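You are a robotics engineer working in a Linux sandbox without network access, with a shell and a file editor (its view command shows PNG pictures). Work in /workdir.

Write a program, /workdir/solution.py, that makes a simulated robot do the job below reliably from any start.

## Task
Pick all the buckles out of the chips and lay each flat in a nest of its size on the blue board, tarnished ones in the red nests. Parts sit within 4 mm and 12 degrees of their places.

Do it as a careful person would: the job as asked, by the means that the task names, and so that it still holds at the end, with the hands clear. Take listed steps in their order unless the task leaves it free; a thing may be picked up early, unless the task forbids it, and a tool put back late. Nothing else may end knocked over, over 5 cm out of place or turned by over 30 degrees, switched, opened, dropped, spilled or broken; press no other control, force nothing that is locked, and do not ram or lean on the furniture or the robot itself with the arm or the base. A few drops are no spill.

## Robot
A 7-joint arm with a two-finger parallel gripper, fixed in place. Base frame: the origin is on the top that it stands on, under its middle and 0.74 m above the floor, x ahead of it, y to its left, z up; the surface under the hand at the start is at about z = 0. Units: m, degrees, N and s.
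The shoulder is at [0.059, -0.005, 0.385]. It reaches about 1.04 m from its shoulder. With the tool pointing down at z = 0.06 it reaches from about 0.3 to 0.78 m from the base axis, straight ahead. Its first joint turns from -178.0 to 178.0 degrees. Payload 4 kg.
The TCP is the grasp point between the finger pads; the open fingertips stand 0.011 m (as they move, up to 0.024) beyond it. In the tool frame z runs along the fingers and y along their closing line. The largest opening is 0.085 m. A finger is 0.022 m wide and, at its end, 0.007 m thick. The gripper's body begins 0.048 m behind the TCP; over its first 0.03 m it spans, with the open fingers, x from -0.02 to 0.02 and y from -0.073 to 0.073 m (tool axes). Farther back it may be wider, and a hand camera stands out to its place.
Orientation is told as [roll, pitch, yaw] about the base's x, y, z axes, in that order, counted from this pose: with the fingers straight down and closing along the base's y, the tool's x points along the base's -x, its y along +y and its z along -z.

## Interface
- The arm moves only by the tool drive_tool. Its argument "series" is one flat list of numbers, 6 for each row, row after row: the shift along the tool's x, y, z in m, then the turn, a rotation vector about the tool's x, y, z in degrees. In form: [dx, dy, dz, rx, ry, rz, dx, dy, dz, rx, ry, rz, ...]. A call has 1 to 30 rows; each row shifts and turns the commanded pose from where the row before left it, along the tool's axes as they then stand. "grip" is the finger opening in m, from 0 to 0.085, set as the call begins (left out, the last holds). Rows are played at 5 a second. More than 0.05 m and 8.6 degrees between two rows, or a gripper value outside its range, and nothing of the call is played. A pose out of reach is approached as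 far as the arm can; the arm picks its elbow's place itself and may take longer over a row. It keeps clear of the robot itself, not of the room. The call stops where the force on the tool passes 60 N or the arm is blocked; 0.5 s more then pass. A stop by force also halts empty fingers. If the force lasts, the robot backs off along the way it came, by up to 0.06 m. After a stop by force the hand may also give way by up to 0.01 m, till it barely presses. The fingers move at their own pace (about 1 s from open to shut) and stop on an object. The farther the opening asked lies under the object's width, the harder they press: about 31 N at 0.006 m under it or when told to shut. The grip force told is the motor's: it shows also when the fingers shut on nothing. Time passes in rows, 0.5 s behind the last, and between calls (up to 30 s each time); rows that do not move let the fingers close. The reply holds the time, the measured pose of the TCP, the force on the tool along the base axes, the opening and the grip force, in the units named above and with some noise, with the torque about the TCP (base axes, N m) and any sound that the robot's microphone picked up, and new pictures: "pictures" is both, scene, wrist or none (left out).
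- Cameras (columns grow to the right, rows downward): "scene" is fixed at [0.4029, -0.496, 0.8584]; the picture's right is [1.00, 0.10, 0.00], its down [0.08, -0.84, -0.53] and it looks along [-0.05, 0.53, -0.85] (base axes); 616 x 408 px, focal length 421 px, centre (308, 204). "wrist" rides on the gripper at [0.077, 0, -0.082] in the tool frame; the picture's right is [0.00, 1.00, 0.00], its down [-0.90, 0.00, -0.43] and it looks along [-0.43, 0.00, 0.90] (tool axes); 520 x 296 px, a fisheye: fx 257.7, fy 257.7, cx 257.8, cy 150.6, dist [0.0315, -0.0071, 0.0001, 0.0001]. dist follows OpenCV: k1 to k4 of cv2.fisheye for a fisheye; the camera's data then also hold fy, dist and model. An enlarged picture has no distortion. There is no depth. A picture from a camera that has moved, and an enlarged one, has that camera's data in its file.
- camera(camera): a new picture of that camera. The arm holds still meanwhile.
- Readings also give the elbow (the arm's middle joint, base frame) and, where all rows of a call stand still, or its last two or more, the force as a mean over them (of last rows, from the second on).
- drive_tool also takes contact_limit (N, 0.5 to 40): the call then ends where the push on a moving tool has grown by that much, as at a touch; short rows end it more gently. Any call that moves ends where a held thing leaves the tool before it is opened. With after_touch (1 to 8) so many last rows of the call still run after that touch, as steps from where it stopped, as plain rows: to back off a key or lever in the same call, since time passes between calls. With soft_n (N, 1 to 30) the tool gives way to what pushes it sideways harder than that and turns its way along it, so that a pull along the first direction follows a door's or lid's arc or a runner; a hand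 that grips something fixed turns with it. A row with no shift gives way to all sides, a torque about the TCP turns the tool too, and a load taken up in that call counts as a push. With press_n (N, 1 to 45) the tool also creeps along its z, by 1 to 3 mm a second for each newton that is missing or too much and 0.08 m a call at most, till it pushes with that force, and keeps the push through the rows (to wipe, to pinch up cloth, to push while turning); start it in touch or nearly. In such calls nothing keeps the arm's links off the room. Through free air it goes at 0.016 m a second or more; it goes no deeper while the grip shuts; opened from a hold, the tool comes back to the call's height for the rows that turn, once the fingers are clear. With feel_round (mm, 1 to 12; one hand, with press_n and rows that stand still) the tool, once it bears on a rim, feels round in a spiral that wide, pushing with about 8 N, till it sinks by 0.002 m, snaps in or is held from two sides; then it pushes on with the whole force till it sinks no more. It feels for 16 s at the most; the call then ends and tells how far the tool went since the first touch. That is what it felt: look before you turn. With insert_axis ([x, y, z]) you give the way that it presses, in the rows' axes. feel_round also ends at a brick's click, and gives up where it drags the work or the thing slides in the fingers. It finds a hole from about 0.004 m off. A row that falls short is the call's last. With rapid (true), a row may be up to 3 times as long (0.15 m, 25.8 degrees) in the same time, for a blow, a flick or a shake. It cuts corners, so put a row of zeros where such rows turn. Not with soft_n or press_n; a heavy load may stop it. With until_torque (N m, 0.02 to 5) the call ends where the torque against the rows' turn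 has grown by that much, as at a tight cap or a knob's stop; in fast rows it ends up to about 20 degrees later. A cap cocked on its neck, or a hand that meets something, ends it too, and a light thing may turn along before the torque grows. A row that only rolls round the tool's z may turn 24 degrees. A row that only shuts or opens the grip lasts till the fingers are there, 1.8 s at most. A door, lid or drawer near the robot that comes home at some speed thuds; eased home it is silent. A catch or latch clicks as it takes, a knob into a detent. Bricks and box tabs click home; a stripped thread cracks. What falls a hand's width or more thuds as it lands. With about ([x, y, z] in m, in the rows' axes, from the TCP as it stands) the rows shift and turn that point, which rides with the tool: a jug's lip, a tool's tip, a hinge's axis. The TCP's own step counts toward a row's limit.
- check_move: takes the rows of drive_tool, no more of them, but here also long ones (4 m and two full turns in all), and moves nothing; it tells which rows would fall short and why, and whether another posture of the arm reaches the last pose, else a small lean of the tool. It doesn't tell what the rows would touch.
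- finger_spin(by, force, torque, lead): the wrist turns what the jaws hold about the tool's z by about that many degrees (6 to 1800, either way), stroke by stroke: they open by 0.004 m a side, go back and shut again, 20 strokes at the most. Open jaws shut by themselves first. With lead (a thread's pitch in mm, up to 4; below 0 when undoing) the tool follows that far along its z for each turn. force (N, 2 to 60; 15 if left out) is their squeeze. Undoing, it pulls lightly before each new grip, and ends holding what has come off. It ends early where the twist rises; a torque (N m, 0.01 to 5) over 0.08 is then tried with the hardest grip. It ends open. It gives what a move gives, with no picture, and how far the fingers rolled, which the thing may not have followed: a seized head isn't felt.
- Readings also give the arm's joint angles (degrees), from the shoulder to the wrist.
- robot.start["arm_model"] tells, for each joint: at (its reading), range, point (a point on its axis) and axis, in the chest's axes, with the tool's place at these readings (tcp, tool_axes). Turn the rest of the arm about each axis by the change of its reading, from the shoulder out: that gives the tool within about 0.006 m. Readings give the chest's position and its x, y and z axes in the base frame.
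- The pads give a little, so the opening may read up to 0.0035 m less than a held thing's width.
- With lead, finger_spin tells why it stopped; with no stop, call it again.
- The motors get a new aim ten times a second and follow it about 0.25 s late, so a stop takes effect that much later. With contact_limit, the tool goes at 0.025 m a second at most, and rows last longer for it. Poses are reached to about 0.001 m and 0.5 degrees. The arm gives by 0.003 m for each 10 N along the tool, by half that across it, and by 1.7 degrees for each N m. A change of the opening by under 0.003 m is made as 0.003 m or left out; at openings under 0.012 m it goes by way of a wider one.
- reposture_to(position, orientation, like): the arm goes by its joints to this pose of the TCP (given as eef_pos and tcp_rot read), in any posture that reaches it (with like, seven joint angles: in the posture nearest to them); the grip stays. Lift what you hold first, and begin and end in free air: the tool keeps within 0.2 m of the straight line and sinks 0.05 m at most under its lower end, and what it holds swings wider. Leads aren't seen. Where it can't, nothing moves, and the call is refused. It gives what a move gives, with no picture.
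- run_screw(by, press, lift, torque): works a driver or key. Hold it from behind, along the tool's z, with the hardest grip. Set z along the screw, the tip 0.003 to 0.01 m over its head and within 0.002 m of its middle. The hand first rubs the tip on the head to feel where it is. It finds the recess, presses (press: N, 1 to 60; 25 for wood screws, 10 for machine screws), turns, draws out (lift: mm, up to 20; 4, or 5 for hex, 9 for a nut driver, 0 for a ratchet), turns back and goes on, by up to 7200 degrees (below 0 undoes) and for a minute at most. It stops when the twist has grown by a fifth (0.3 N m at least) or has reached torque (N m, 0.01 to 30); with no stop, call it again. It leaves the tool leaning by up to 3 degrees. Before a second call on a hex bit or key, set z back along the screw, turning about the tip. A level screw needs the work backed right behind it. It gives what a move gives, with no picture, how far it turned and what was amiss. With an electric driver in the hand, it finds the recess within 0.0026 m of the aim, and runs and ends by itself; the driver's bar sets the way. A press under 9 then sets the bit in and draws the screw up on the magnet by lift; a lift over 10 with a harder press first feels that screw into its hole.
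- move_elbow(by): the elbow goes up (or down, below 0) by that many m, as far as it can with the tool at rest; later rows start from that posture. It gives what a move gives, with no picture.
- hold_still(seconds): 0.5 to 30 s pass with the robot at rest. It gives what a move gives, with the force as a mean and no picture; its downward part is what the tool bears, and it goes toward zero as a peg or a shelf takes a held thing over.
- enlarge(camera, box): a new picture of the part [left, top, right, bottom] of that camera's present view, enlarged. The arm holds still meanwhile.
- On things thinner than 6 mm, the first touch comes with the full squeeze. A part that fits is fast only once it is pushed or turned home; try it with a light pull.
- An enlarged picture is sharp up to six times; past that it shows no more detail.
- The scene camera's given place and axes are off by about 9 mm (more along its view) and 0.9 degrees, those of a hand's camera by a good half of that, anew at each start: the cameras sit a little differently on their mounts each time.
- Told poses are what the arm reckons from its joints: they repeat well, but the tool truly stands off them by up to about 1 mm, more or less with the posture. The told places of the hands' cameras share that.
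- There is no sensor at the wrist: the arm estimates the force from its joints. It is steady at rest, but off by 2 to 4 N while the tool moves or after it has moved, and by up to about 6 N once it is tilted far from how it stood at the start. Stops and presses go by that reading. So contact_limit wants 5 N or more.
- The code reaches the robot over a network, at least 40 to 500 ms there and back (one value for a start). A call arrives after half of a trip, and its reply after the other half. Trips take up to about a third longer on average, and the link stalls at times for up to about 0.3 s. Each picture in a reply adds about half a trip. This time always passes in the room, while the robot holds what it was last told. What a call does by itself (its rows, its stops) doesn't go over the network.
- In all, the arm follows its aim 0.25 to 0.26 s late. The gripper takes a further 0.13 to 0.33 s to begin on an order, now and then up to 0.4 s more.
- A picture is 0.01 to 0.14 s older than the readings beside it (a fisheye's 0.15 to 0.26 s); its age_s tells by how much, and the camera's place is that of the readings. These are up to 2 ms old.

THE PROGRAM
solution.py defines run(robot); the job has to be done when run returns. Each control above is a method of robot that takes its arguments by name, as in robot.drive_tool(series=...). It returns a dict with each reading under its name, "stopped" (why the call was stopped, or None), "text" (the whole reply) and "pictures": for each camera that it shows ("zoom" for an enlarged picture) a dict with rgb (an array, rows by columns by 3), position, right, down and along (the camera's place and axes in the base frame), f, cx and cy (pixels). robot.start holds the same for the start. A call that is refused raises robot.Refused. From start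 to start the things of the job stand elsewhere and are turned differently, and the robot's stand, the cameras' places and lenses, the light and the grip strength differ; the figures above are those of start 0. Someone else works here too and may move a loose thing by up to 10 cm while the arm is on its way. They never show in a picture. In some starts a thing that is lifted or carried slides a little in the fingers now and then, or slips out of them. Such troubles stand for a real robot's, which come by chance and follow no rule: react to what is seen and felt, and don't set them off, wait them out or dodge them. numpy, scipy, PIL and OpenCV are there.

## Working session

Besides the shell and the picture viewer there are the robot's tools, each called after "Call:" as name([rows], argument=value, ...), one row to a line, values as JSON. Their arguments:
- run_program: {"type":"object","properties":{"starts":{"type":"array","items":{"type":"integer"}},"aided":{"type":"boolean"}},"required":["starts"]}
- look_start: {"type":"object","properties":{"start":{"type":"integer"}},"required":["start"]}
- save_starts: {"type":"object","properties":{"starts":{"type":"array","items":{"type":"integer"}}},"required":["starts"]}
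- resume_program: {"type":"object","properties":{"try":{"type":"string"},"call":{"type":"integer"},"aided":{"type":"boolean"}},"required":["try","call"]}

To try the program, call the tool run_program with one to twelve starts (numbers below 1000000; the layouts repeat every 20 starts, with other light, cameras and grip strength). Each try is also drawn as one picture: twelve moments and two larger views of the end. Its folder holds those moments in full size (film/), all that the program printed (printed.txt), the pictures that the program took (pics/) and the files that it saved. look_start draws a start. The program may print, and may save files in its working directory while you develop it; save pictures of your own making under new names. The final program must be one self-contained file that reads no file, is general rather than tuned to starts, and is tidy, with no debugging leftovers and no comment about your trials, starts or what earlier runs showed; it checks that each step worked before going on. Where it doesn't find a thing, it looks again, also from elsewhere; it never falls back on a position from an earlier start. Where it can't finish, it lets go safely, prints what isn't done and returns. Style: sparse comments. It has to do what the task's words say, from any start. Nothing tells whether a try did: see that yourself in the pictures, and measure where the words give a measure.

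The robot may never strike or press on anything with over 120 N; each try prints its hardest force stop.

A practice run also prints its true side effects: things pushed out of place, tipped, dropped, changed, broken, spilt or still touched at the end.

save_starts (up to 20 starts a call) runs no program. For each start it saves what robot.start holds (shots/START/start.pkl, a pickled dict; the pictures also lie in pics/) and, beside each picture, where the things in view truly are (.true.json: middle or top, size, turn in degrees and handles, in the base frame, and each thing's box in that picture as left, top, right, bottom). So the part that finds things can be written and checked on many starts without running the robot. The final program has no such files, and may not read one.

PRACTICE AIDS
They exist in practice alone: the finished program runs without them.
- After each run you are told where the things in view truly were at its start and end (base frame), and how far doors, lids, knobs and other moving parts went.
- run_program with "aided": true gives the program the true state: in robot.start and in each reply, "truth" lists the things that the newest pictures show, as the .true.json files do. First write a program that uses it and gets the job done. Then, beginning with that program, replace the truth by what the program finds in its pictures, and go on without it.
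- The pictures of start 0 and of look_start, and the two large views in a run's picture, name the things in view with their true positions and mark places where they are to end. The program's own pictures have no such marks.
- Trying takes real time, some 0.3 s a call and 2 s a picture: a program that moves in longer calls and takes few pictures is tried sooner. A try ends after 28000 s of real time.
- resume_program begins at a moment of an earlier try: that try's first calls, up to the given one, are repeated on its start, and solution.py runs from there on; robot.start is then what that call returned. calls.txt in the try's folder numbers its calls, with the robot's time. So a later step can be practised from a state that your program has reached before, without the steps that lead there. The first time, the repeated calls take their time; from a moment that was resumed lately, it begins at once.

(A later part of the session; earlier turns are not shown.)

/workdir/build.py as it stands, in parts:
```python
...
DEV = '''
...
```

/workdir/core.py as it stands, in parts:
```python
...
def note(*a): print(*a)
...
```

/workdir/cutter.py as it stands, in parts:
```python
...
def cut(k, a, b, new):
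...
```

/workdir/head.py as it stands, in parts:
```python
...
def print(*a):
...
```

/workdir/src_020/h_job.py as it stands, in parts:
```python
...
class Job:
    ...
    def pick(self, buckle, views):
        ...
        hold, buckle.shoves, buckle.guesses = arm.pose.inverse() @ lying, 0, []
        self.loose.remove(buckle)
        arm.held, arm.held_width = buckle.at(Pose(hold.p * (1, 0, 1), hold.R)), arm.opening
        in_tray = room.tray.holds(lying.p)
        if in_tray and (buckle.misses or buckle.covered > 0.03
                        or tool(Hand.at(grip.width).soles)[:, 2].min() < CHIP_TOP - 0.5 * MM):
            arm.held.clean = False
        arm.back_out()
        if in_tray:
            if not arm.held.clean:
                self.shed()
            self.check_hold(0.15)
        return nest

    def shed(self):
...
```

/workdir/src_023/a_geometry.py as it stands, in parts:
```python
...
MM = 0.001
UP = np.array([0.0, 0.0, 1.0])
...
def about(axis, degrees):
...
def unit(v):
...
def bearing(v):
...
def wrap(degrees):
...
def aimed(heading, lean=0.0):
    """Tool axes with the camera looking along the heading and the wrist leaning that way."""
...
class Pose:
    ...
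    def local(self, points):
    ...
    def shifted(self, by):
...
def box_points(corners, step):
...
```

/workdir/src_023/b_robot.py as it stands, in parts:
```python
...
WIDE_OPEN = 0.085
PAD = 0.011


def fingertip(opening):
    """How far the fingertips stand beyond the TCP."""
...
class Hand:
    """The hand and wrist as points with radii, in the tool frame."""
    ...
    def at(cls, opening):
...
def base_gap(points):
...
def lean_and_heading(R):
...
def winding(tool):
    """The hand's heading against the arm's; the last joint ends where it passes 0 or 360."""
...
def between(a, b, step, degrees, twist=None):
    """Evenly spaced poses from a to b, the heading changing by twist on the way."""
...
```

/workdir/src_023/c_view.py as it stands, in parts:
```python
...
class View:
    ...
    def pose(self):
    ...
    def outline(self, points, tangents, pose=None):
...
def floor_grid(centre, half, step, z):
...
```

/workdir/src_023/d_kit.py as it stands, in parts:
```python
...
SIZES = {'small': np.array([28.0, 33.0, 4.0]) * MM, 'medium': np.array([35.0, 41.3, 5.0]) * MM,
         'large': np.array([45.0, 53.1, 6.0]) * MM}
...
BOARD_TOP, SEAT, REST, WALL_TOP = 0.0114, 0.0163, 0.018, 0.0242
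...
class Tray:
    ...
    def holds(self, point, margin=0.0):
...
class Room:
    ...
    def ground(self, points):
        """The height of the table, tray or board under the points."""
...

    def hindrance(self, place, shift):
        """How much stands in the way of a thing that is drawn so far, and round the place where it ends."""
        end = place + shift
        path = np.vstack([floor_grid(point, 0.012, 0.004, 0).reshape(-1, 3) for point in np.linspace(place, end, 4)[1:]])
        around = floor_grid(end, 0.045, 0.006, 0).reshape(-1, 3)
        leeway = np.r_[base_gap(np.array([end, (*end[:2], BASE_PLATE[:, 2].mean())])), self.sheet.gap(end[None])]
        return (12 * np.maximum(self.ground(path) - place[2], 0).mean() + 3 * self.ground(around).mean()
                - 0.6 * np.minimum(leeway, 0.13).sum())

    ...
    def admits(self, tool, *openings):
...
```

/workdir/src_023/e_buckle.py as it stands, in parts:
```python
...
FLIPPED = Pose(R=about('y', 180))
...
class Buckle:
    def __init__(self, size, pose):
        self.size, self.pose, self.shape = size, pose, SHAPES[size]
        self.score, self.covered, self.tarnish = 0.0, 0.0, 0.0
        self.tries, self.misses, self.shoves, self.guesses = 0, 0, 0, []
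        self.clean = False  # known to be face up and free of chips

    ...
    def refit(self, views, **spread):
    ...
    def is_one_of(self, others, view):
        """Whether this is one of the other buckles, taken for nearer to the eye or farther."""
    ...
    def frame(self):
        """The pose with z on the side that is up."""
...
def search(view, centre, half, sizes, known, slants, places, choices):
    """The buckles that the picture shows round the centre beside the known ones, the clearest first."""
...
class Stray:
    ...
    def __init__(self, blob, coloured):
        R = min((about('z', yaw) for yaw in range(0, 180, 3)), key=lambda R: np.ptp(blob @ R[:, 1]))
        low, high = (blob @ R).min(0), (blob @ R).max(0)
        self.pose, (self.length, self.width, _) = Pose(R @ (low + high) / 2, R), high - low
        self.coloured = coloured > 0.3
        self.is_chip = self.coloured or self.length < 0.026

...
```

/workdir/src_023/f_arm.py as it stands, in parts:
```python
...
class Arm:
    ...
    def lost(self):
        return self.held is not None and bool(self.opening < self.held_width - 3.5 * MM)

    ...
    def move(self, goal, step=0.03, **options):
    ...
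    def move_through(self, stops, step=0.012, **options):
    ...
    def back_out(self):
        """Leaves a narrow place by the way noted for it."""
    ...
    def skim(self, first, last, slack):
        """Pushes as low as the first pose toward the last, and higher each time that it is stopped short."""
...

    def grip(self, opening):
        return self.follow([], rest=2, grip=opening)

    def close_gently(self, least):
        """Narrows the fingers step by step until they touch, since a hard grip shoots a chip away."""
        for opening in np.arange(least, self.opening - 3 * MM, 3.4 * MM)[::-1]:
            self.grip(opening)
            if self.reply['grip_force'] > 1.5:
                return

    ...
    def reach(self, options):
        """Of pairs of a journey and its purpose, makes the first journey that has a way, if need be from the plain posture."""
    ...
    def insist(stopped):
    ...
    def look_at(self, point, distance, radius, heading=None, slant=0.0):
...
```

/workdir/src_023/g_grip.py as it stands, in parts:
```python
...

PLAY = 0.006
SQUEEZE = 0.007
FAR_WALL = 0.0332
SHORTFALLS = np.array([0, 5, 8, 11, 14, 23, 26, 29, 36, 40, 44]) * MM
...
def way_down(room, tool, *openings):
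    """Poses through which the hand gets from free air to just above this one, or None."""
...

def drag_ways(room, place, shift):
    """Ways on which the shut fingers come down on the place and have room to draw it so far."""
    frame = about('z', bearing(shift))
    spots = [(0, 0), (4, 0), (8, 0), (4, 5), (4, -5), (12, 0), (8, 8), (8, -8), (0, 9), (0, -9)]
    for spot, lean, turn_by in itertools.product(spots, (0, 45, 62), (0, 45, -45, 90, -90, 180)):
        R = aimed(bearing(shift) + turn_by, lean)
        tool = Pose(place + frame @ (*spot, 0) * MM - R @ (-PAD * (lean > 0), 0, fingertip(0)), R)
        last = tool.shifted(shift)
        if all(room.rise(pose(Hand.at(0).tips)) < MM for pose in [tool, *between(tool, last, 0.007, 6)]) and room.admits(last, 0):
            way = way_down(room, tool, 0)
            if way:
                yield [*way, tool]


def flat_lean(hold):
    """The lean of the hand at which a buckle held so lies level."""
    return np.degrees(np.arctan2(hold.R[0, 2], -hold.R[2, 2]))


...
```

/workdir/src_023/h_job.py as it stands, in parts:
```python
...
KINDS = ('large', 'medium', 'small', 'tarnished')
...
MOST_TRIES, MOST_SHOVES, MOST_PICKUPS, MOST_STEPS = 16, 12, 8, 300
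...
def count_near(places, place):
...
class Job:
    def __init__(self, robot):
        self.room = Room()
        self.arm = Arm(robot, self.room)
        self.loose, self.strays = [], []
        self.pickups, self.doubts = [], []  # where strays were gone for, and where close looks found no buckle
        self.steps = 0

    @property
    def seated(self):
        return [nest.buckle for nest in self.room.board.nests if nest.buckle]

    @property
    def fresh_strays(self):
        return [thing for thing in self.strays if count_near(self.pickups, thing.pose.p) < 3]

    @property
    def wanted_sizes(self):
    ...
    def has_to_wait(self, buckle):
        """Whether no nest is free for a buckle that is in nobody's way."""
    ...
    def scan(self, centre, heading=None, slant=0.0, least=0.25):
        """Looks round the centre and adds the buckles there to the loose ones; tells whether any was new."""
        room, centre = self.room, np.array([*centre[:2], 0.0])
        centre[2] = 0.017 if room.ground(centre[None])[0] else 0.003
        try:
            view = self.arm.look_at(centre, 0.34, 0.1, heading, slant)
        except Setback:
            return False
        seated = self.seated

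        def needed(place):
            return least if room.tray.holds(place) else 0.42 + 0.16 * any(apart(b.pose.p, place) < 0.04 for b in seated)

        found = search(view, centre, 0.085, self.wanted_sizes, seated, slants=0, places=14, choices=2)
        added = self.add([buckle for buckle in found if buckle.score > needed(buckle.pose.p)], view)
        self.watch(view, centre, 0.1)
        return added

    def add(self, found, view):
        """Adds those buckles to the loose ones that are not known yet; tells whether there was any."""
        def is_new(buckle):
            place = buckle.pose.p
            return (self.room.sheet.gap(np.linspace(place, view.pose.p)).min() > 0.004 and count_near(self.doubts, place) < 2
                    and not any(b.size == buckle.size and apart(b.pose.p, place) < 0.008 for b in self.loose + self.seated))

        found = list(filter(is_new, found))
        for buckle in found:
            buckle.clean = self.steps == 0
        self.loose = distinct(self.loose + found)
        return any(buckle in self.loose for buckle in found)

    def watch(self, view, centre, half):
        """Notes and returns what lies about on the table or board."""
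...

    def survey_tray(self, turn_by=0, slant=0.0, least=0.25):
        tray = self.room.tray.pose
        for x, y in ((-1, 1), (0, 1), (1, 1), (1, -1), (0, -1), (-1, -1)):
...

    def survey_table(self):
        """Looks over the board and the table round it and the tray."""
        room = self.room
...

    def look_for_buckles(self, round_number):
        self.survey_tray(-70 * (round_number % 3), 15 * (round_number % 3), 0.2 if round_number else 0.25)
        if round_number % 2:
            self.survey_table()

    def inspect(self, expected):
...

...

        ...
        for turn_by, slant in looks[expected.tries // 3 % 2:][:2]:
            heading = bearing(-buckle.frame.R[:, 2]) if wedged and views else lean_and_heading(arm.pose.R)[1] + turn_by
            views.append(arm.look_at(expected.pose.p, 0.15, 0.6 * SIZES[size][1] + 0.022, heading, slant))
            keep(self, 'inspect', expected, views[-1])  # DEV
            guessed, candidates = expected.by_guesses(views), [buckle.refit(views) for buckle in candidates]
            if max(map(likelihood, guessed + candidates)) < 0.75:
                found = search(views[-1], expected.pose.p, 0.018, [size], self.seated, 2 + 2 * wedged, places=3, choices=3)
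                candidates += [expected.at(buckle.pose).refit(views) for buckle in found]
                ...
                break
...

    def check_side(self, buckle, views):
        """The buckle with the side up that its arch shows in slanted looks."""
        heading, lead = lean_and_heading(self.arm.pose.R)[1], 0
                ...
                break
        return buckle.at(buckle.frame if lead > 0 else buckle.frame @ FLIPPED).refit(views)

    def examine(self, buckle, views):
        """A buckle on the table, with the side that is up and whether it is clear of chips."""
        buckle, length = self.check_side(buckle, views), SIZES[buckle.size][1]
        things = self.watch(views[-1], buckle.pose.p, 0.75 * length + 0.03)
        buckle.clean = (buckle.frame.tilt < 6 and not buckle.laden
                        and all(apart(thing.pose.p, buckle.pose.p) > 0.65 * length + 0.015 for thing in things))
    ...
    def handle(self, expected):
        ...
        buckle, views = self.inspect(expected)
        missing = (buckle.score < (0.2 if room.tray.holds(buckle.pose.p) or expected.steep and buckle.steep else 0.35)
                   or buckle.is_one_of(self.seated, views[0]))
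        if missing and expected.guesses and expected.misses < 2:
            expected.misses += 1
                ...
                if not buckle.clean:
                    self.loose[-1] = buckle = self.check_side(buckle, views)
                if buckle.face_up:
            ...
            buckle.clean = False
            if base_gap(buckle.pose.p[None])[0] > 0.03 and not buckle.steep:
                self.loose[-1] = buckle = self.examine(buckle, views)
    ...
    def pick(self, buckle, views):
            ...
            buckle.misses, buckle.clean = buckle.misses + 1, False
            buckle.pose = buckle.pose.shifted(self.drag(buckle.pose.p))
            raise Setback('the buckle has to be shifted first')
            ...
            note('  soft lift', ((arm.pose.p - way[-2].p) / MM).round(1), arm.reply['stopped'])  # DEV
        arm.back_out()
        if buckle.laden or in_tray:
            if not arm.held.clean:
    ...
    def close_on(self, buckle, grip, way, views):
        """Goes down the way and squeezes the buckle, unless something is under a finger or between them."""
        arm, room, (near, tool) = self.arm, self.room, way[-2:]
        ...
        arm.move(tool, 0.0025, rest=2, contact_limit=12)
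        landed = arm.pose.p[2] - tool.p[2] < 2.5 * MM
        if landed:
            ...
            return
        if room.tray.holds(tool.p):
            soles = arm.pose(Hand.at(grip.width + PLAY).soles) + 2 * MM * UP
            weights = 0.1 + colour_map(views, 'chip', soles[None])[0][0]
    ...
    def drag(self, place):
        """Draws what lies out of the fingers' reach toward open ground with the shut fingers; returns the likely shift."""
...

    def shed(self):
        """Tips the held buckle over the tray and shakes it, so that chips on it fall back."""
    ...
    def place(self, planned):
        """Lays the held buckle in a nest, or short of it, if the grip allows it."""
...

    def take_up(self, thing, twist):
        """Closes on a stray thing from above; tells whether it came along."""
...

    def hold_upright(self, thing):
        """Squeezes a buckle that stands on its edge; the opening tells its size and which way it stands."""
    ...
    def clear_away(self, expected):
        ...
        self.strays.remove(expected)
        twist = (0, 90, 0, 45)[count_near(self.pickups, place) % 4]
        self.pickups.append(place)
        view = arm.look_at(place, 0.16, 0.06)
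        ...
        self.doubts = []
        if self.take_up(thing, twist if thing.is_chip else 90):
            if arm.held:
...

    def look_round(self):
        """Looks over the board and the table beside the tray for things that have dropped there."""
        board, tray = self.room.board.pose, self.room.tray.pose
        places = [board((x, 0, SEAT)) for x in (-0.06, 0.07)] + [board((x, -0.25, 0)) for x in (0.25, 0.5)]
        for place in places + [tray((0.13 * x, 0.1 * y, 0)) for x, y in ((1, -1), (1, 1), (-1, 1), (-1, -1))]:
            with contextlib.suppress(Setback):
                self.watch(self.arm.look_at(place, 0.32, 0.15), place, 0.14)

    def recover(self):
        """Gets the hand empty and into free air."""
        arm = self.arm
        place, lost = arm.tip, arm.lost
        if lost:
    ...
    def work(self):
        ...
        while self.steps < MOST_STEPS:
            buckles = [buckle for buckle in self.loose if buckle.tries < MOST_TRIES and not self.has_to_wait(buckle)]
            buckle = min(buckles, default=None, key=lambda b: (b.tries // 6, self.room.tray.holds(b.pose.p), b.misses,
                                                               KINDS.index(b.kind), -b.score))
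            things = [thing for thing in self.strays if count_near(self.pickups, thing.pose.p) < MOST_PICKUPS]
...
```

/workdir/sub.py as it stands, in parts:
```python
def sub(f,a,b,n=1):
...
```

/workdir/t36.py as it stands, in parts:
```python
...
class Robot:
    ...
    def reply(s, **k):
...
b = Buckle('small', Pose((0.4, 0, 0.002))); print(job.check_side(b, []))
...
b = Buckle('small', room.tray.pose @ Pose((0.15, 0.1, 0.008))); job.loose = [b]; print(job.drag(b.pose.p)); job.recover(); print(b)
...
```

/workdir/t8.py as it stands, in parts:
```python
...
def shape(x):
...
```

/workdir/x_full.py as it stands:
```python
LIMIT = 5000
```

View /workdir/v/a.png

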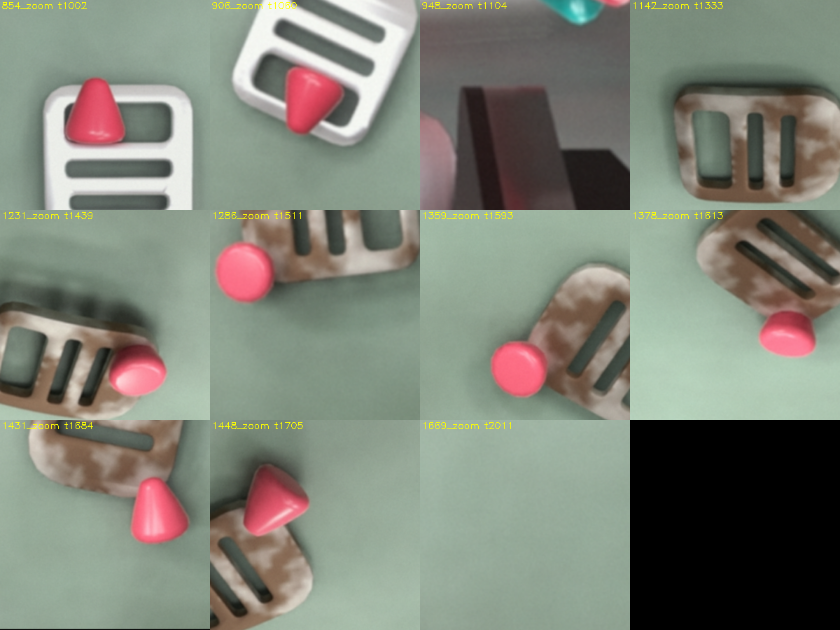

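```bash
cd /workdir && cat > tu.py <<'E'
import glob,re,sys
for d in sorted(glob.glob(f'runs/{sys.argv[1]}_start*')):
    L=open(d+'/log.txt').read().splitlines()
    for i,l in enumerate(L):
        if 'take up' in l and 'chip True' in l:
            seq=[]
            for k in L[max(0,i-9):i]:
                m=re.search(r' w ([\d.]+) (-?[\d.]+) ',k)
                if m and float(m[1])<0.02: seq.append(f'{float(m[1])*1e3:.0f}:{m[2]}')
            lift=next((k.split('lifted')[1] for k in L[i:i+4] if 'lifted' in k),'')
            print(d[-3:],re.search(r'\d+x\d+',l)[0],' '.join(seq[-5:]),'|',lift)
E
python3 tu.py '02[23]'
```

```text
100 12x10 19:0.1 16:0.0 12:0.1 8:0.2 6:2.6 |  4.8 0.4
100 11x10 16:0.1 12:0.0 8:0.5 6:0.7 3:2.0 |  2.8 2.0
102 17x4 18:0.1 16:0.0 12:0.0 9:0.0 4:1.6 |  4.4 1.9
103 18x16 19:0.1 16:0.0 12:0.1 10:2.1 |  9.6 2.0
104 13x11 16:0.0 12:0.0 8:0.1 5:0.4 2:1.9 |  1.9 1.7
104 25x7 16:0.1 12:0.0 8:0.0 5:0.1 3:1.3 |  1.9 0.0
104 25x7 16:0.1 14:0.1 9:0.0 3:0.1 0:11.5 | 
104 25x6 16:0.1 13:0.1 10:0.0 5:0.1 11:0.5 |  3.0 0.0
109 11x10 15:0.1 12:0.0 8:0.0 6:0.0 2:1.0 |  1.2 0.1
109 11x4 16:0.1 12:0.1 9:0.2 6:0.7 2:1.3 |  2.7 1.0
109 13x10 16:0.0 13:0.1 10:0.1 5:0.6 2:0.9 |  2.0 1.7
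113 10x6 15:0.0 12:0.1 8:0.2 5:0.5 2:0.1 |  2.0 0.0
113 11x7 16:0.1 10:0.1 8:0.0 6:0.1 2:0.1 |  2.0 0.0
113 10x7 15:0.1 12:0.0 9:0.0 2:0.1 1:0.0 |  1.2 0.0
113 13x11 16:0.0 13:0.0 10:0.4 5:0.1 2:2.7 |  1.6 0.0
113 12x11 19:0.0 16:0.0 12:0.2 8:0.1 5:2.5 |  5.2 2.7
115 15x14 19:0.0 16:0.0 12:0.7 9:2.0 |  9.2 2.2
115 16x9 16:0.1 13:0.1 9:0.0 5:0.4 11:0.2 |  3.2 1.9
116 18x16 19:0.0 16:0.0 12:0.1 10:2.5 |  9.6 1.9
117 11x9 16:0.0 12:0.1 9:0.0 6:0.0 3:0.9 |  3.2 0.3
117 12x10 16:0.0 12:0.0 10:0.1 6:0.1 8:0.1 |  1.2 0.0
117 12x10 19:0.1 16:0.1 13:0.1 10:0.1 6:1.6 |  6.0 2.0
202 15x14 19:0.1 16:0.0 13:0.3 10:1.1 8:4.1 |  6.5 1.7
204 15x13 18:0.1 16:0.0 13:1.1 10:1.5 7:5.2 |  6.7 4.9
206 16x9 16:0.2 12:0.0 8:0.1 6:0.1 3:2.0 |  2.6 2.1
208 14x14 19:0.2 15:0.1 12:0.4 10:2.8 |  9.7 2.6
209 12x10 16:0.0 12:0.0 8:0.8 6:0.3 2:0.8 |  1.2 0.0
209 11x10 16:0.1 12:0.0 8:0.0 6:0.5 2:0.4 |  1.5 0.1
209 12x10 16:0.1 12:0.0 9:0.0 5:0.6 11:0.1 |  2.1 0.0
209 11x10 16:0.0 12:0.0 8:0.1 5:0.8 2:1.8 |  1.5 0.1
209 11x10 16:0.1 13:0.1 9:0.0 5:0.1 6:1.0 |  2.7 0.1
209 11x10 16:0.0 12:0.0 8:0.0 6:0.1 8:0.0 |  2.7 0.1
209 10x10 16:0.1 13:0.0 10:0.0 5:0.0 11:0.5 |  2.7 0.1
209 10x7 16:0.1 12:0.1 9:0.1 5:0.4 2:0.1 |  1.5 0.0
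209 10x10 15:0.0 12:0.2 8:0.0 5:0.1 3:0.0 |  2.7 0.1
209 11x10 16:0.0 12:0.1 8:0.2 6:0.1 3:0.7 |  2.4 0.2
209 11x9 16:0.1 12:0.1 8:0.0 4:0.4 10:0.0 |  2.7 0.1
209 11x10 16:0.0 12:0.0 9:0.0 6:0.3 2:1.8 |  2.1 2.0
209 11x10 16:0.1 12:0.1 8:0.1 6:0.2 3:0.4 |  2.4 0.1
209 11x10 16:0.0 12:0.1 10:0.2 6:0.3 2:1.3 |  2.1 0.0
209 12x9 15:0.1 12:0.0 9:0.1 6:0.6 6:1.0 |  1.2 0.1
209 12x11 19:0.1 15:0.1 12:0.0 8:0.4 6:2.3 |  5.1 0.6
209 13x11 19:0.1 16:0.1 12:0.1 8:0.6 6:3.4 |  6.0 3.5
215 10x8 16:0.0 12:0.1 10:0.1 5:0.2 11:0.2 |  2.0 1.6
```

```bash
cd /workdir && python3 - <<'E'
import glob,re,collections
n=0;C=collections.Counter()
for d in sorted(glob.glob('runs/02[23]_start*')):
    L=open(d+'/log.txt').read().splitlines()
    for i,l in enumerate(L):
        if 'soft lift' in l:
            n+=1
            v=[float(x) for x in re.search(r'\[(.*?)\]',l)[1].split()]
            F=re.search(r'F \[(.*?)\]',L[i-1])[1]
            g=next(k for k in L[i::-1] if '  grip <' in k)
            out='LOST' if any('SETBACK' in k for k in L[i:i+5]) else 'ok'
            C[('ROUGH' in g,out)]+=1
            if abs(v[2])>2 or out!='ok' or abs(v[0])+abs(v[1])>3: print(d[-3:],l.split()[0],v,F,'R'*('ROUGH' in g),out,l.split(']')[-1][:50])
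print(n,C)
E
python3 shots.py 023 | tail -30 | cut -c1-150
```

```text
101 2627 [0.0, 0.3, 0.0] 0.4, -0.8, -1.6  LOST  None
103 1149 [0.4, 1.1, -0.5] -0.3, 0.5, -2.8  LOST  stopped in row 5: the held thing left the tool; t
109 3276 [0.5, 0.1, -13.5] 1.3, -0.3, -0.2 R LOST  stopped in row 3: the held thing left the tool; t
110 176 [-0.4, 0.5, -0.6] 1.5, -0.3, -0.6  LOST  None
110 993 [-2.2, 0.6, -5.5] 0.4, -0.8, 1.9 R ok  None
110 2926 [-1.3, 0.2, -2.3] 0.5, -1.5, 1.7  ok  None
201 670 [-0.5, 0.6, 0.4] 0.7, 0.6, -1.4  LOST  None
201 1608 [0.3, -0.5, -0.3] 0.7, 1.8, -1.1  LOST  None
204 1118 [-0.9, -0.2, -0.8] -1.0, 0.3, -1.5  LOST  None
204 1349 [-1.3, 0.9, -2.4] 1.1, 0.5, -1.7  ok  None
206 1299 [0.5, 4.8, -17.9] -0.7, 2.7, 2.0 R LOST  stopped in row 2: the held thing left the tool; t
208 944 [-1.2, -0.3, -2.2] -0.7, 0.5, -0.7  ok  None
210 1380 [-0.1, 0.0, -2.2] -0.4, -0.4, -1.3  ok  None
217 811 [-0.5, -0.2, -0.2] 1.0, 0.4, -2.4  LOST  None
217 1665 [1.1, -0.7, -11.9] 9.8, -2.2, -28.8 R LOST  None
217 1803 [-0.1, -1.6, -12.2] -1.5, 0.0, 4.2 R LOST  stopped in row 3: the held thing left the tool; t
192 Counter({(False, 'ok'): 176, (False, 'LOST'): 7, (True, 'ok'): 5, (True, 'LOST'): 4})
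023_start201
   t420 s LOST 34.9 [(37, 0.0), (35, 2.3), (35, 22.0)]
   t786 s LOST 28.0 [(30, 0.0), (28, 1.9), (28, 19.0)]
   t877 s LOST 28.0 [(30, 0.0), (28, 0.9), (28, 18.6)]
   t1704 R pop 37.4 [(30, 2.6), (27, 8.9), (21, 3.7)]
   t2134 R pop 37.7 [(32, 3.1), (26, 0.0), (19, 0.4)]
023_start204
   t1308 R pop 37.7 [(31, 3.5), (23, 1.0), (13, 0.1)]
   t2013 s LOST 28.0 [(30, 0.0), (28, 1.1), (28, 23.0)]
023_start206
   t908 s LOST 28.0 [(30, 0.0), (28, 2.1), (28, 24.7)]
   t1298 R LOST 36.5 [(39, 0.1), (36, 0.4), (36, 22.5)]
   t2077 R LOST 37.3 [(32, 5.1), (31, 14.4), (28, 13.3)]
   t2449 s pop 28.0 [(31, 1.5), (28, 1.8), (21, 1.5)]
023_start209
   t1915 s LOST 37.8 [(40, 0.1), (37, 0.0), (37, 15.9)]
023_start210
   t1187 s pop 28.0 [(30, 0.1), (28, 1.8), (21, 0.2)]
023_start217
   t847 s pop 28.0 [(30, 0.1), (28, 1.9), (20, 0.1)]
   t1159 s LOST 28.0 [(30, 0.1), (28, 2.8), (28, 21.7)]
   t1347 s pop 33.2 [(36, 1.1), (33, 1.7), (26, 0.7)]
   t1802 R LOST 35.8 [(38, 0.3), (36, 0.8), (35, 21.8)]
   t1889 R pop 36.1 [(30, 3.8), (23, 0.7), (17, 4.1)]
   t2062 s pop 33.2 [(37, 1.5), (34, 3.0), (28, 5.4)]
```

```bash
cd /workdir && cat cutter.py && cat > e1.py <<'E'
from cutter import *
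# light grips
sub('f', "        return self.held is not None and bool(self.opening < self.held_width - 3.5 * MM)",
 "        return self.held is not None and bool(self.opening < self.held_width - 3.5 * MM or self.reply['grip_force'] < 1)")
sub('f', '''    def close_gently(self, least):
        """Narrows the fingers step by step until they touch, since a hard grip shoots a chip away."""
        for opening in np.arange(least, self.opening - 3 * MM, 3.4 * MM)[::-1]:''',
'''    def close_gently(self, least, step=PINCH):
        """Narrows the fingers step by step until they touch, since a hard grip shoots a chip away."""
        for opening in np.arange(least, self.opening - 3 * MM, step)[::-1]:''')
sub('a', "PAD = 0.011\n", "PAD = 0.011\nPLAY, PINCH, SQUEEZE = 0.006, 0.0032, 0.007  # how much wider or narrower than a thing the fingers are asked to be\n")
sub('g', "PLAY = 0.006\nSQUEEZE = 0.007\n", "")
cut('h', "        landed = arm.pose.p[2] - tool.p[2] < 2.5 * MM", "        if room.tray.holds(tool.p):\n            soles", '''        if arm.pose.p[2] - tool.p[2] < 2.5 * MM:
            arm.close_gently(grip.width - PINCH * (1 + grip.rough))
            if grip.fits(arm.opening) and 1 < arm.reply['grip_force'] < 4.5:
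                arm.grip(arm.opening - PINCH - 0.5 * MM)
        note('  closed', round(arm.opening / MM, 1), 'of', round(grip.width / MM, 1), 'high', round((arm.pose.p - tool.p)[2] / MM, 1), arm.reply['grip_force'])  # DEV
        if grip.fits(arm.opening) and arm.reply['grip_force'] > 4:
            return
''')
sub('h', '''Goes down the way and squeezes the buckle, unless''', '''Goes down the way and pinches the buckle lightly, unless''')
sub('g', '''    @property
    def weakness(self):''', '''    def fits(self, opening):
        return -1.6 * MM - PLAY * self.rough < opening - self.width < 1.6 * MM

    @property
    def weakness(self):''')
sub('h', '''        arm.back_out()
        if buckle.laden or in_tray:''', '''        if in_tray:
            arm.back_out()
        if not grip.rough:
            arm.insist(arm.grip(grip.width - SQUEEZE))
        arm.back_out()
        if buckle.laden or in_tray:''')
E
python3 e1.py; grep -n "def cut" -A12 cutter.py | head -5; grep -n "soles = arm.pose" -B14 -A8 src/h_job.py | sed -n 1,30p
```

```text
from sub import sub
import glob
def cut(k, a, b, new):
    p = glob.glob(f'/workdir/src/{k}_*.py')[0]; s = open(p).read(); assert s.count(a) == 1, (a, s.count(a))
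    i = s.index(a); j = s.index(b, i) if b else len(s)
    open(p, 'w').write(s[:i] + new + s[j:])
3:def cut(k, a, b, new):
4-    p = glob.glob(f'/workdir/src/{k}_*.py')[0]; s = open(p).read(); assert s.count(a) == 1, (a, s.count(a))
5-    i = s.index(a); j = s.index(b, i) if b else len(s)
6-    open(p, 'w').write(s[:i] + new + s[j:])
321-        arm.insist(arm.settle(near, contact_limit=12))
322-        arm.move(tool, 0.0025, rest=2, contact_limit=12)
323-        landed = arm.pose.p[2] - tool.p[2] < 2.5 * MM
324-        if landed:
325-            arm.close_gently(grip.width - MM)
326-        if landed and arm.opening < grip.width + 1.6 * MM:
327-            arm.grip(grip.width - SQUEEZE)
328-        for _ in range(2 * grip.rough * landed):
329-            if 0.6 * SIZES[grip.size][0] < arm.opening < grip.width + 1.6 * MM and arm.reply['grip_force'] < 15:
330-                arm.grip(arm.opening - SQUEEZE)
331-        note('  closed', round(arm.opening / MM, 1), 'of', round(grip.width / MM, 1), 'high', round((arm.pose.p - tool.p)[2] / MM, 1), arm.reply['grip_force'])  # DEV
332-        if arm.reply['grip_force'] > 10 and (abs(arm.opening - grip.width) < 1.6 * MM or grip.rough and arm.opening < grip.width):
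333-            return
334-        if room.tray.holds(tool.p):
335:            soles = arm.pose(Hand.at(grip.width + PLAY).soles) + 2 * MM * UP
336-            weights = 0.1 + colour_map(views, 'chip', soles[None])[0][0]
337-            room.snags = np.vstack([room.snags, np.c_[soles, 0.8 * weights / weights.sum()]])
338-        buckle.misses += 1
339-        arm.grip(grip.width + PLAY)
340-        raise Setback('the fingers missed')
341-
342-    def drag(self, place):
343-        """Draws what lies out of the fingers' reach toward open ground with the shut fingers; returns the likely shift."""Traceback (most recent call last):
  File "/workdir/e1.py", line 11, in <module>
    sub('a', "PAD = 0.011\n", "PAD = 0.011\nPLAY, PINCH, SQUEEZE = 0.006, 0.0032, 0.007  # how much wider or narrower than a thing the fingers are asked to be\n")
    ~~~^^^^^^^^^^^^^^^^^^^^^^^^^^^^^^^^^^^^^^^^^^^^^^^^^^^^^^^^^^^^^^^^^^^^^^^^^^^^^^^^^^^^^^^^^^^^^^^^^^^^^^^^^^^^^^^^^^^^^^^^^^^^^^^^^^^^^^^^^^^^^^^^^^^^^^^^^^^
  File "/workdir/sub.py", line 3, in sub
    s=open(f).read(); assert a in s,(f,a); open(f,'w').write(s.replace(a,b,n))
                             ^^^^^^
AssertionError: ('/workdir/src/a_geometry.py', 'PAD = 0.011\n')
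```

```bash
cd /workdir && cat > e1.py <<'E'
from cutter import *
sub('b', "PAD = 0.011\n", "PAD = 0.011\nPLAY, PINCH, SQUEEZE = 0.006, 0.0032, 0.007  # how much wider or narrower than a thing the fingers are asked to be\n")
sub('g', "PLAY = 0.006\nSQUEEZE = 0.007\n", "")
cut('h', "        landed = arm.pose.p[2] - tool.p[2] < 2.5 * MM", "        if room.tray.holds(tool.p):\n            soles", '''        if arm.pose.p[2] - tool.p[2] < 2.5 * MM:
            arm.close_gently(grip.width - PINCH * (1 + grip.rough))
            if grip.fits(arm.opening) and not (grip.rough or room.tray.holds(tool.p)):
                arm.grip(grip.width - SQUEEZE)
            elif grip.fits(arm.opening) and 1 < arm.reply['grip_force'] < 4.5:
                arm.grip(arm.opening - PINCH - 0.5 * MM)
        note('  closed', round(arm.opening / MM, 1), 'of', round(grip.width / MM, 1), 'high', round((arm.pose.p - tool.p)[2] / MM, 1), arm.reply['grip_force'])  # DEV
        if grip.fits(arm.opening) and arm.reply['grip_force'] > 4:
            return
''')
sub('h', '''Goes down the way and squeezes the buckle, unless something is under a finger or between them."""''',
 '''Goes down the way and grips the buckle, among chips only lightly, unless something is under a finger or between them."""''')
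sub('g', '''    @property
    def weakness(self):''', '''    def fits(self, opening):
        return -1.6 * MM - PLAY * self.rough < opening - self.width < 1.6 * MM

    @property
    def weakness(self):''')
sub('h', '''        arm.back_out()
        if buckle.laden or in_tray:''', '''        arm.back_out()
        if in_tray and not grip.rough:
            arm.insist(arm.grip(grip.width - SQUEEZE))
            note('  squeezed', round(arm.opening / MM, 1), arm.reply['grip_force'])  # DEV
        if buckle.laden or in_tray:''')

# side must be sure
sub('h', '''        """The buckle with the side up that its arch shows in slanted looks."""''', '''        """The buckle with the side up that its arch shows in slanted looks, and whether they leave no doubt."""''')
sub('h', '''        return buckle.at(buckle.frame if lead > 0 else buckle.frame @ FLIPPED).refit(views)''',
 '''        return buckle.at(buckle.frame if lead > 0 else buckle.frame @ FLIPPED).refit(views), abs(lead) > 0.1''')
sub('h', '''        buckle, length = self.check_side(buckle, views), SIZES[buckle.size][1]''', '''        (buckle, sure), length = self.check_side(buckle, views), SIZES[buckle.size][1]''')
sub('h', '''        buckle.clean = (buckle.frame.tilt < 6 and not buckle.laden''', '''        buckle.clean = ((sure or buckle.tries > 8) and buckle.frame.tilt < 6 and not buckle.laden''')
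sub('h', '''                    self.loose[-1] = buckle = self.check_side(buckle, views)''', '''                    self.loose[-1] = buckle = self.check_side(buckle, views)[0]''')
sub('h', '''            if base_gap(buckle.pose.p[None])[0] > 0.03 and not buckle.steep:''', '''            if room.is_open(buckle.pose.p) and not buckle.steep:''')
sub('d', '''    def hindrance(self, place, shift):''', '''    def is_open(self, place):
        """Whether bare table lies all round the place."""
        return base_gap(place[None])[0] > 0.07 and not self.ground(floor_grid(place, 0.036, 0.006, 0).reshape(-1, 3)).any()

    def hindrance(self, place, shift):''')

# every candidate gets a close look
sub('h', '''            buckles = [buckle for buckle in self.loose if buckle.tries < MOST_TRIES and not self.has_to_wait(buckle)]
            buckle = min(buckles, default=None, key=lambda b: (b.tries // 6, self.room.tray.holds(b.pose.p), b.misses,
                                                               KINDS.index(b.kind), -b.score))''',
'''            buckles = [b for b in self.loose if b.tries < (1 if self.has_to_wait(b) else MOST_TRIES)]
            buckle = min(buckles, default=None, key=lambda b: (self.has_to_wait(b), b.tries // 6, self.room.tray.holds(b.pose.p),
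                                                               b.misses, KINDS.index(b.kind), -b.score))''')
cut('h', "    def survey_tray(", "    def survey_table(", '''    def survey_tray(self, round_number):
        """Looks over the tray: from above, then a little aslant, then toward its walls for a buckle that leans on one."""
        tray, slant = self.room.tray.pose, 15 * (round_number % 3)
        self.loose = [buckle for buckle in self.loose if not self.room.tray.holds(buckle.pose.p)]
        for x, y in ((-1, 1), (0, 1), (1, 1), (1, -1), (0, -1), (-1, -1)):
            headings = {bearing((x, 2 * y)), bearing((2 * x, y))} if slant > 20 else [-90 - 70 * round_number]
            for heading in headings:
                self.scan(tray((0.112 * x, 0.064 * y, 0)), tray.yaw + heading, slant, 0.2 if round_number else 0.25)
        note('survey', len(self.loose), *[f'\\n   {b}' for b in self.loose])  # DEV

''')
sub('h', '''        self.survey_tray(-70 * (round_number % 3), 15 * (round_number % 3), 0.2 if round_number else 0.25)
''', '''        self.survey_tray(round_number)
''')
sub('h', '''self.wanted_sizes, seated, slants=0, places=14, choices=2)''', '''self.wanted_sizes, seated, slants=3 * (slant > 20), places=14, choices=2)''')
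sub('h', '''            buckle.clean = self.steps == 0
''', '''            buckle.clean, buckle.seen_toward = self.steps == 0, bearing(buckle.pose.p - view.pose.p)
''')
sub('e', '''        self.clean = False  # known''', '''        self.seen_toward = None
        self.clean = False  # known''')
E
python3 e1.py; grep -n "def inspect" -A27 src/h_job.py | head -5
```

```text
157:    def inspect(self, expected):
158-        """The buckle as close looks find it, with the pictures."""
159-        arm, size, views, candidates, buckle = self.arm, expected.size, [], [expected], expected
160-        wedged = expected.steep and not self.room.tray.holds(expected.pose.p)
161-
```

```bash
cd /workdir && cat > e2.py <<'E'
from cutter import *
sub('h', '''            buckle.clean, buckle.seen_toward = self.steps == 0, bearing(buckle.pose.p - view.pose.p)
''', '''            buckle.clean = self.steps == 0
''')
sub('e', '''        self.seen_toward = None
''', '')
sub('h', '''        wedged = expected.steep and not self.room.tray.holds(expected.pose.p)
''', '''        place, tray = expected.pose.p, self.room.tray
''')
sub('h', '''            heading = bearing(-buckle.frame.R[:, 2]) if wedged and views else lean_and_heading(arm.pose.R)[1] + turn_by
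            views.append(arm.look_at(expected.pose.p, 0.15, 0.6 * SIZES[size][1] + 0.022, heading, slant))
''', '''            heading, face = lean_and_heading(arm.pose.R)[1] + turn_by, buckle.frame.R[:, 2]
            if tray.holds(place) and expected.frame.tilt > 60:
                behind = buckle.frame.tilt > 80 and face @ (place - tray.pose.p) > 0
                heading, slant = bearing(face if behind else -face) + (25 if views else -25), 32
            elif expected.steep and views:
                heading = bearing(-face)
            views.append(arm.look_at(place, 0.15, 0.6 * SIZES[size][1] + 0.022, heading, slant))
''')
sub('h', '''search(views[-1], expected.pose.p, 0.018, [size], self.seated, 2 + 2 * wedged, places=3, choices=3)''',
 '''search(views[-1], place, 0.018, [size], self.seated, 2 + 2 * expected.steep, places=3, choices=3)''')
sub('h', '''        missing = (buckle.score < (0.2 if room.tray.holds(buckle.pose.p) or expected.steep and buckle.steep else 0.35)
                   or buckle.is_one_of(self.seated, views[0]))
''', '''        needed = 0.2 if room.tray.holds(buckle.pose.p) or expected.steep and buckle.steep else 0.35
        if count_near([other.pose.p for other in self.seated], buckle.pose.p):
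            needed = 0.45
        missing = buckle.score < needed or buckle.is_one_of(self.seated, views[0])
''')

# pushing from behind
cut('g', "def drag_ways(", "def flat_lean(", '''def push_ways(room, outline, shift):
    """Ways on which the shut fingers come down behind a thing and have room to push it so far."""
    ahead, hand, top = unit(shift), Hand.at(0), outline[:, 2].max()
    stances = [(turn_by, lean) for lean in (0, 30, 62) for turn_by in (0, 180, 90, -90, 45, -45, 135, -135)
               if not (lean == 30 and abs(turn_by) > 90 or lean == 62 and abs(turn_by) < 90)]
    for turn_by, lean in stances:
        R = aimed(bearing(shift) + turn_by, lean)
        foot = R @ (-PAD * (lean > 0), 0, fingertip(0))
        points = np.vstack([hand.tips, hand.fingers]) @ R.T - foot
        front = (points[points[:, 2] < np.ptp(outline[:, 2]) + MM] @ ahead).max()
        run_up = outline.mean(0) @ ahead - (outline @ ahead).min() + front + 0.003
        first = Pose((outline.mean(0) - run_up * ahead) * (1, 1, 0) - foot, R)
        last = first.shifted(shift + 0.003 * ahead)
        rise = max(room.rise(pose(hand.tips)) for pose in [first, *between(first, last, 0.007, 6)]) + 0.3 * MM
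        first, last = first.shifted(rise * UP), last.shifted(rise * UP)
        way = rise < top - 1.5 * MM and room.admits(last, 0) and way_down(room, first, 0)
        if way:
            yield [*way, first, last]


def drag_ways(room, outline, shift):
    """Ways on which the shut fingers come down on a thing and have room to draw it so far."""
    frame = about('z', bearing(shift))
    spots = [(0, 0), (4, 0), (8, 0), (4, 5), (4, -5), (12, 0), (8, 8), (8, -8), (0, 9), (0, -9)]
    for spot, lean, turn_by in itertools.product(spots, (45, 62, 0), (0, 45, -45, 90, -90, 180)):
        R = aimed(bearing(shift) + turn_by, lean)
        first = Pose(outline.mean(0) + frame @ (*spot, 0) * MM - R @ (-PAD * (lean > 0), 0, fingertip(0)), R)
        last = first.shifted(shift)
        if all(room.rise(pose(Hand.at(0).tips)) < MM for pose in [first, *between(first, last, 0.007, 6)]) and room.admits(last, 0):
            way = way_down(room, first, 0)
            if way:
                yield [*way, first, last]


''')
cut('h', "    def drag(self, place):", "    def shed(self):", '''    def shift(self, outline):
        """Pushes or draws what lies out of the fingers' reach toward open ground; returns how far it may have gone."""
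        arm, room, place = self.arm, self.room, outline.mean(0)
        shifts = [about('z', angle) @ (length, 0, 0) for angle in range(0, 360, 15) for length in (0.02, 0.04, 0.06)]
        shifts.sort(key=lambda shift: room.hindrance(place, shift) + 0.002 * arm.random.normal())
        methods = (drag_ways, push_ways) if count_near(self.shifted, place) % 3 == 2 else (push_ways, drag_ways)
        ways = ((method, way) for start in (0, 12, 24) for method in methods for shift in shifts[start:start + 12]
                for way in itertools.islice(method(room, outline, shift), 0, 4, 3))
        choice = arm.reach(itertools.islice((((way[0], way[1:], 0), (method, way)) for method, way in ways), 10))
        if not choice:
            return np.zeros(3)
        method, (*way, first, last) = choice
        note('  DRAG', method.__name__, (place / MM).round(), ((last.p - first.p) / MM).round(), 'lean', np.degrees(np.linalg.norm(lean_and_heading(first.R)[0])).round(), 'turn', round(wrap(lean_and_heading(first.R)[1] - bearing(last.p - first.p))))  # DEV
        self.shifted.append(place)
        self.doubts, arm.way_back = [], way[::-1]
        arm.insist(arm.move_through([*way[1:], first.shifted(0.006 * UP)], 0.005, contact_limit=8))
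        if method is push_ways:
            arm.skim(first, last, 0.006)
        else:
            arm.scrape(first.shifted(np.clip(room.rise(first(Hand.at(0).tips)) + 0.5 * MM, -0.008, 0) * UP), last.p - first.p)
        moved = (arm.pose.p - first.p) * (1, 1, 0)
        arm.way_back = way_down(room, first.shifted(moved), 0) or [pose.shifted(moved) for pose in way]
        arm.way_back.reverse()
        arm.back_out()
        return 0.85 * moved

''')
sub('f', '''    def grip(self, opening):''', '''    def scrape(self, lowest, shift):
        """Goes down to the pose or presses on what is met before it, and then moves sideways."""
        if self.move(lowest, 0.0015, rest=1, contact_limit=6) or self.pose.p[2] > lowest.p[2] + 0.5 * MM:
            self.move(self.pose.shifted(-0.002 * UP), rest=1)
        self.move(self.pose.shifted(shift), 0.004, contact_limit=15)

    def grip(self, opening):''')
sub('h', "buckle.pose.shifted(self.drag(buckle.pose.p))", "buckle.pose.shifted(self.shift(buckle.pose(buckle.shape.rim)))")
sub('h', '''        self.pickups, self.doubts = [], []  # where strays were gone for, and where close looks found no buckle
''', '''        self.pickups, self.shifted = [], []  # where strays were gone for, and where things were pushed
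        self.doubts = []  # where close looks found no buckle
''')

# chips
cut('h', "    def take_up(self, thing, twist):", "    def hold_upright(", '''    def take_up(self, thing, attempt):
        """Closes on a stray thing and lifts it; tells whether the fingers got there."""
        arm, room = self.arm, self.room
        opening, options = 0.03 if thing.is_chip else min(thing.length + 0.016, WIDE_OPEN), []
        twist = (0, 90, 0, 45)[attempt % 4] if thing.is_chip else 90
        tips = np.vstack([Hand.at(width).tips for width in np.arange(opening, 0, -0.012)])
        for lean, turn_by, shift in itertools.product((0, 30, 55), range(0, 360, 15), (0, -0.004, 0.004, -0.008, 0.008)):
            heading = thing.pose.yaw + twist + turn_by
            R = aimed(heading, lean)
            tool = Pose(thing.pose.p + about('z', heading) @ (shift, 0, 0) - R @ (-0.007 * (lean > 0), 0, fingertip(0.01) - 0.004), R)
            points = tool(tips)
            rises = [b.pose(b.shape.rim)[:, 2].max() - points[:, 2].min() for b in self.loose + self.seated
                     if (abs(b.pose.local(points)[:, :2]) < SIZES[b.size][:2] / 2 + MM).all(1).any()]
            rise = max([room.rise(points), *rises]) + 1.2 * MM
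            tool = tool.shifted(rise * UP)
            if room.admits(tool, opening) and 15 < winding(tool) < 345:
                cost = abs(wrap(2 * turn_by)) / (40 if thing.is_chip else 3) + (points[:, 2].min() + rise) / MM + (shift / 0.004) ** 2
                options.append((cost + lean / 6, len(options), tool))
        ways = (way_down(room, tool, opening) + [tool] for _, _, tool in sorted(options) if way_down(room, tool, opening))
        way = arm.reach(((way[0], way[1:], opening), way) for way in itertools.islice(ways, 0, 15, 3))
        if not way or attempt == 5:
            self.shift(thing.outline)
            return False
        arm.way_back = way[-2::-1]
        arm.move_through(way[1:], 0.005, rest=2, contact_limit=10)
        arm.close_gently(max(thing.width * (0.55, 0.55, 0.35)[attempt % 3], 0.002), 0.0042)
        note('  take up', thing, 'width', round(arm.opening / MM, 1), arm.reply['grip_force'], 'high', round((arm.pose.p - way[-1].p)[2] / MM, 1), 'lean', np.degrees(np.linalg.norm(lean_and_heading(arm.pose.R)[0])).round())  # DEV
        if arm.opening > 0.025:
            self.hold_upright(thing)
        arm.back_out()
        note('  lifted', round(arm.opening / MM, 1), arm.reply['grip_force'])  # DEV
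        return True

''')
sub('h', '''        twist = (0, 90, 0, 45)[count_near(self.pickups, place) % 4]
''', '''        attempt = count_near(self.pickups, place)
''')
sub('h', "self.take_up(thing, twist if thing.is_chip else 90)", "self.take_up(thing, attempt)")
sub('e', '''        self.coloured = coloured > 0.3
''', '''        self.outline = self.pose(box_points(np.outer((-0.5, 0.5), (self.length, self.width, 0.008)), 0.004))
        self.coloured = coloured > 0.3
''')
cut('h', "    def look_round(self):", "    def recover(self):", '''    def look_round(self):
        """Looks over the board and all the table for things that have dropped there."""
        board, tray = self.room.board.pose, self.room.tray.pose
        places = [board((x, 0, SEAT)) for x in (-0.06, 0.07)]
        places += [board((x, y, 0)) for x, y in ((-0.23, -0.1), (-0.22, 0.17), (0.0, -0.28), (0.25, -0.28), (0.5, -0.28),
                                                 (0.72, -0.28), (0.72, -0.03), (0.72, 0.22), (0.48, 0.24))]
        for place in places + [tray((0.13 * x, 0.1 * y, 0)) for x, y in ((1, 1), (1, -1), (-1, -1), (-1, 1))]:
            if base_gap(place[None])[0] > 0:
                with contextlib.suppress(Setback):
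                    self.watch(self.arm.look_at(place, 0.32, 0.15), place, 0.14)

''')
E
python3 e2.py; cat x_drop.py; python3 build.py x_full.py; cat t36.py | head -40
```

```text
LIMIT = 3400
KINDS = ('tarnished', 'small', 'medium', 'large')
_place = Job.place; _rng = None; _drops = []
def _spot(job):
    room = job.room; kind = ('base', 'board', 'base', 'edge', 'rim', 'base', 'board', 'edge')[len(_drops) % 8]
    for _ in range(3000):
        if kind == 'base':
            p = np.r_[_rng.uniform(0.05, 0.2), _rng.uniform(-0.15, 0.3), 0.069]
            if 0.012 < base_gap(p[None])[0] < 0.04: return kind, p
        elif kind == 'board':
            return kind, room.board.pose((*(_rng.uniform(-1, 1, 2) * BOARD_HALF), 0.075))
        elif kind == 'edge':
            q = _rng.uniform(-1.1, 1.1, 2) * BOARD_HALF
            if abs((abs(q) - BOARD_HALF).max()) < 0.01 and q[1] < 0.11: return kind, room.board.pose((*q, 0.06))
        else:
            q = _rng.uniform(-1.1, 1.1, 2) * TRAY_HALF
            if abs((abs(q) - TRAY_HALF).max()) < 0.015 and q[1] < 0.05: return kind, room.tray.pose((*q, 0.075))
    return kind, p
def _dropping(self, planned):
    global _rng
    arm = self.arm
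    if _rng is None: _rng = np.random.default_rng(int(abs(arm.mount[0]) * 1e7))
    if len(_drops) <= len(self.seated):
        for _ in range(40):
            kind, p = _spot(self)
            R = aimed(bearing(p - SHOULDER) + _rng.uniform(-60, 60) + 180 * (kind != 'base' and _rng.random() < 0.5), _rng.choice([0, 20, 35, 45, 55]))
            tool = Pose(p - R @ arm.held.pose.p, R)
            if within_reach(tool) and elbow_lead(tool) > 0.13 and self.room.clearance(tool, arm.opening + 0.01, arm.held.pose(arm.held.shape.rim)) > 0.01 and arm.travel(tool):
                _drops.append(p); note('DROP', kind, arm.held.kind, (p / MM).round())
                arm.held_width += 0.02; arm.grip(arm.opening + 0.006); arm.robot.hold_still(seconds=1)
                raise Setback('dropped on purpose')
    return _place(self, planned)
Job.place = _dropping
import json, types, os, importlib.util, sys
os.makedirs('/tmp/t36', exist_ok=True); os.chdir('/tmp/t36')
spec = importlib.util.spec_from_file_location('S', '/workdir/solution.py'); S = importlib.util.module_from_spec(spec); spec.loader.exec_module(S)
globals().update({k: v for k, v in vars(S).items() if not k.startswith('__')})
import pickle
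start = pickle.load(open('/workdir/shots/0/start.pkl', 'rb'))
class Refused(Exception): pass
class Robot:
    Refused = Refused; block = 0; force = 5.0
    def __init__(s): s.start = dict(start); s.pose = Pose(start['eef_pos'], DOWN); s.w = 0.085
    def reply(s, **k):
        e = Rotation.from_matrix(s.pose.R @ DOWN).as_euler('xyz', degrees=True)
        return dict(s.start, eef_pos=s.pose.p.tolist(), tcp_rot=e.tolist(), width=s.w, grip_force=s.force*(s.w<=s.block), stopped=None, text="", **k)
    def drive_tool(s, series, grip=None, **k):
        for r in np.reshape(series, (-1, 6)): s.pose = s.pose @ Pose(r[:3], turn(np.radians(r[3:])))
        if grip is not None: s.w = max(grip, s.block)
        return s.reply()
    def check_move(s, series): return {}
    def hold_still(s, seconds): return s.reply()
    def move_elbow(s, by): return s.reply()
    def enlarge(s, camera, box):
        c = s.pose @ CAMERA
        return s.reply(pictures={'zoom': dict(rgb=np.random.randint(0, 255, (600, 600, 3)).astype(np.uint8), position=c.p, right=c.R[:, 0], down=c.R[:, 1], along=c.R[:, 2], f=900, cx=300, cy=450)})
job = Job(Robot()); room = job.room
room.board = Board(Pose((0.086, 0.266, 0))); room.sheet = Sheet(room.board); room.tray = Tray(room.board.pose @ Pose((0.37, 0.006, 0)))
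room.sheet.half = 0.212; room.sheet.foot = room.board.pose @ Pose((0.17, 0.16, 0))
for i in (0, 1):
    nest = room.board.nests[i]; b = Buckle('small', Pose()); b.expect(room.board.pose @ nest.seat, 0.004, 0.004); job.loose = [b]
    job.arm.travel(Pose((0.1, 0.33, 0.2), aimed(90)))
    print(job.shove(b, nest, resting(0.004)), len(b.guesses))
    job.handle(b); print(job.loose, b.misses)
b = Buckle('small', Pose((0.4, 0, 0.002))); print(job.check_side(b, []))
print(os.listdir('views'))

import time
R = job.arm.robot; job.loose = []; job.steps = 1
for blk, L, chip in ((0.009, 0.014, 1), (0.033, 0.036, 0)):
    t0 = time.time(); R.block = blk
    th = Stray(np.random.rand(300, 3) * (L, 0.006, 0) + room.board.pose((0.4, -0.23, 0.004)), chip)
    print(th, job.take_up(th, 0 if chip else 90), job.arm.held, time.time() - t0)
```

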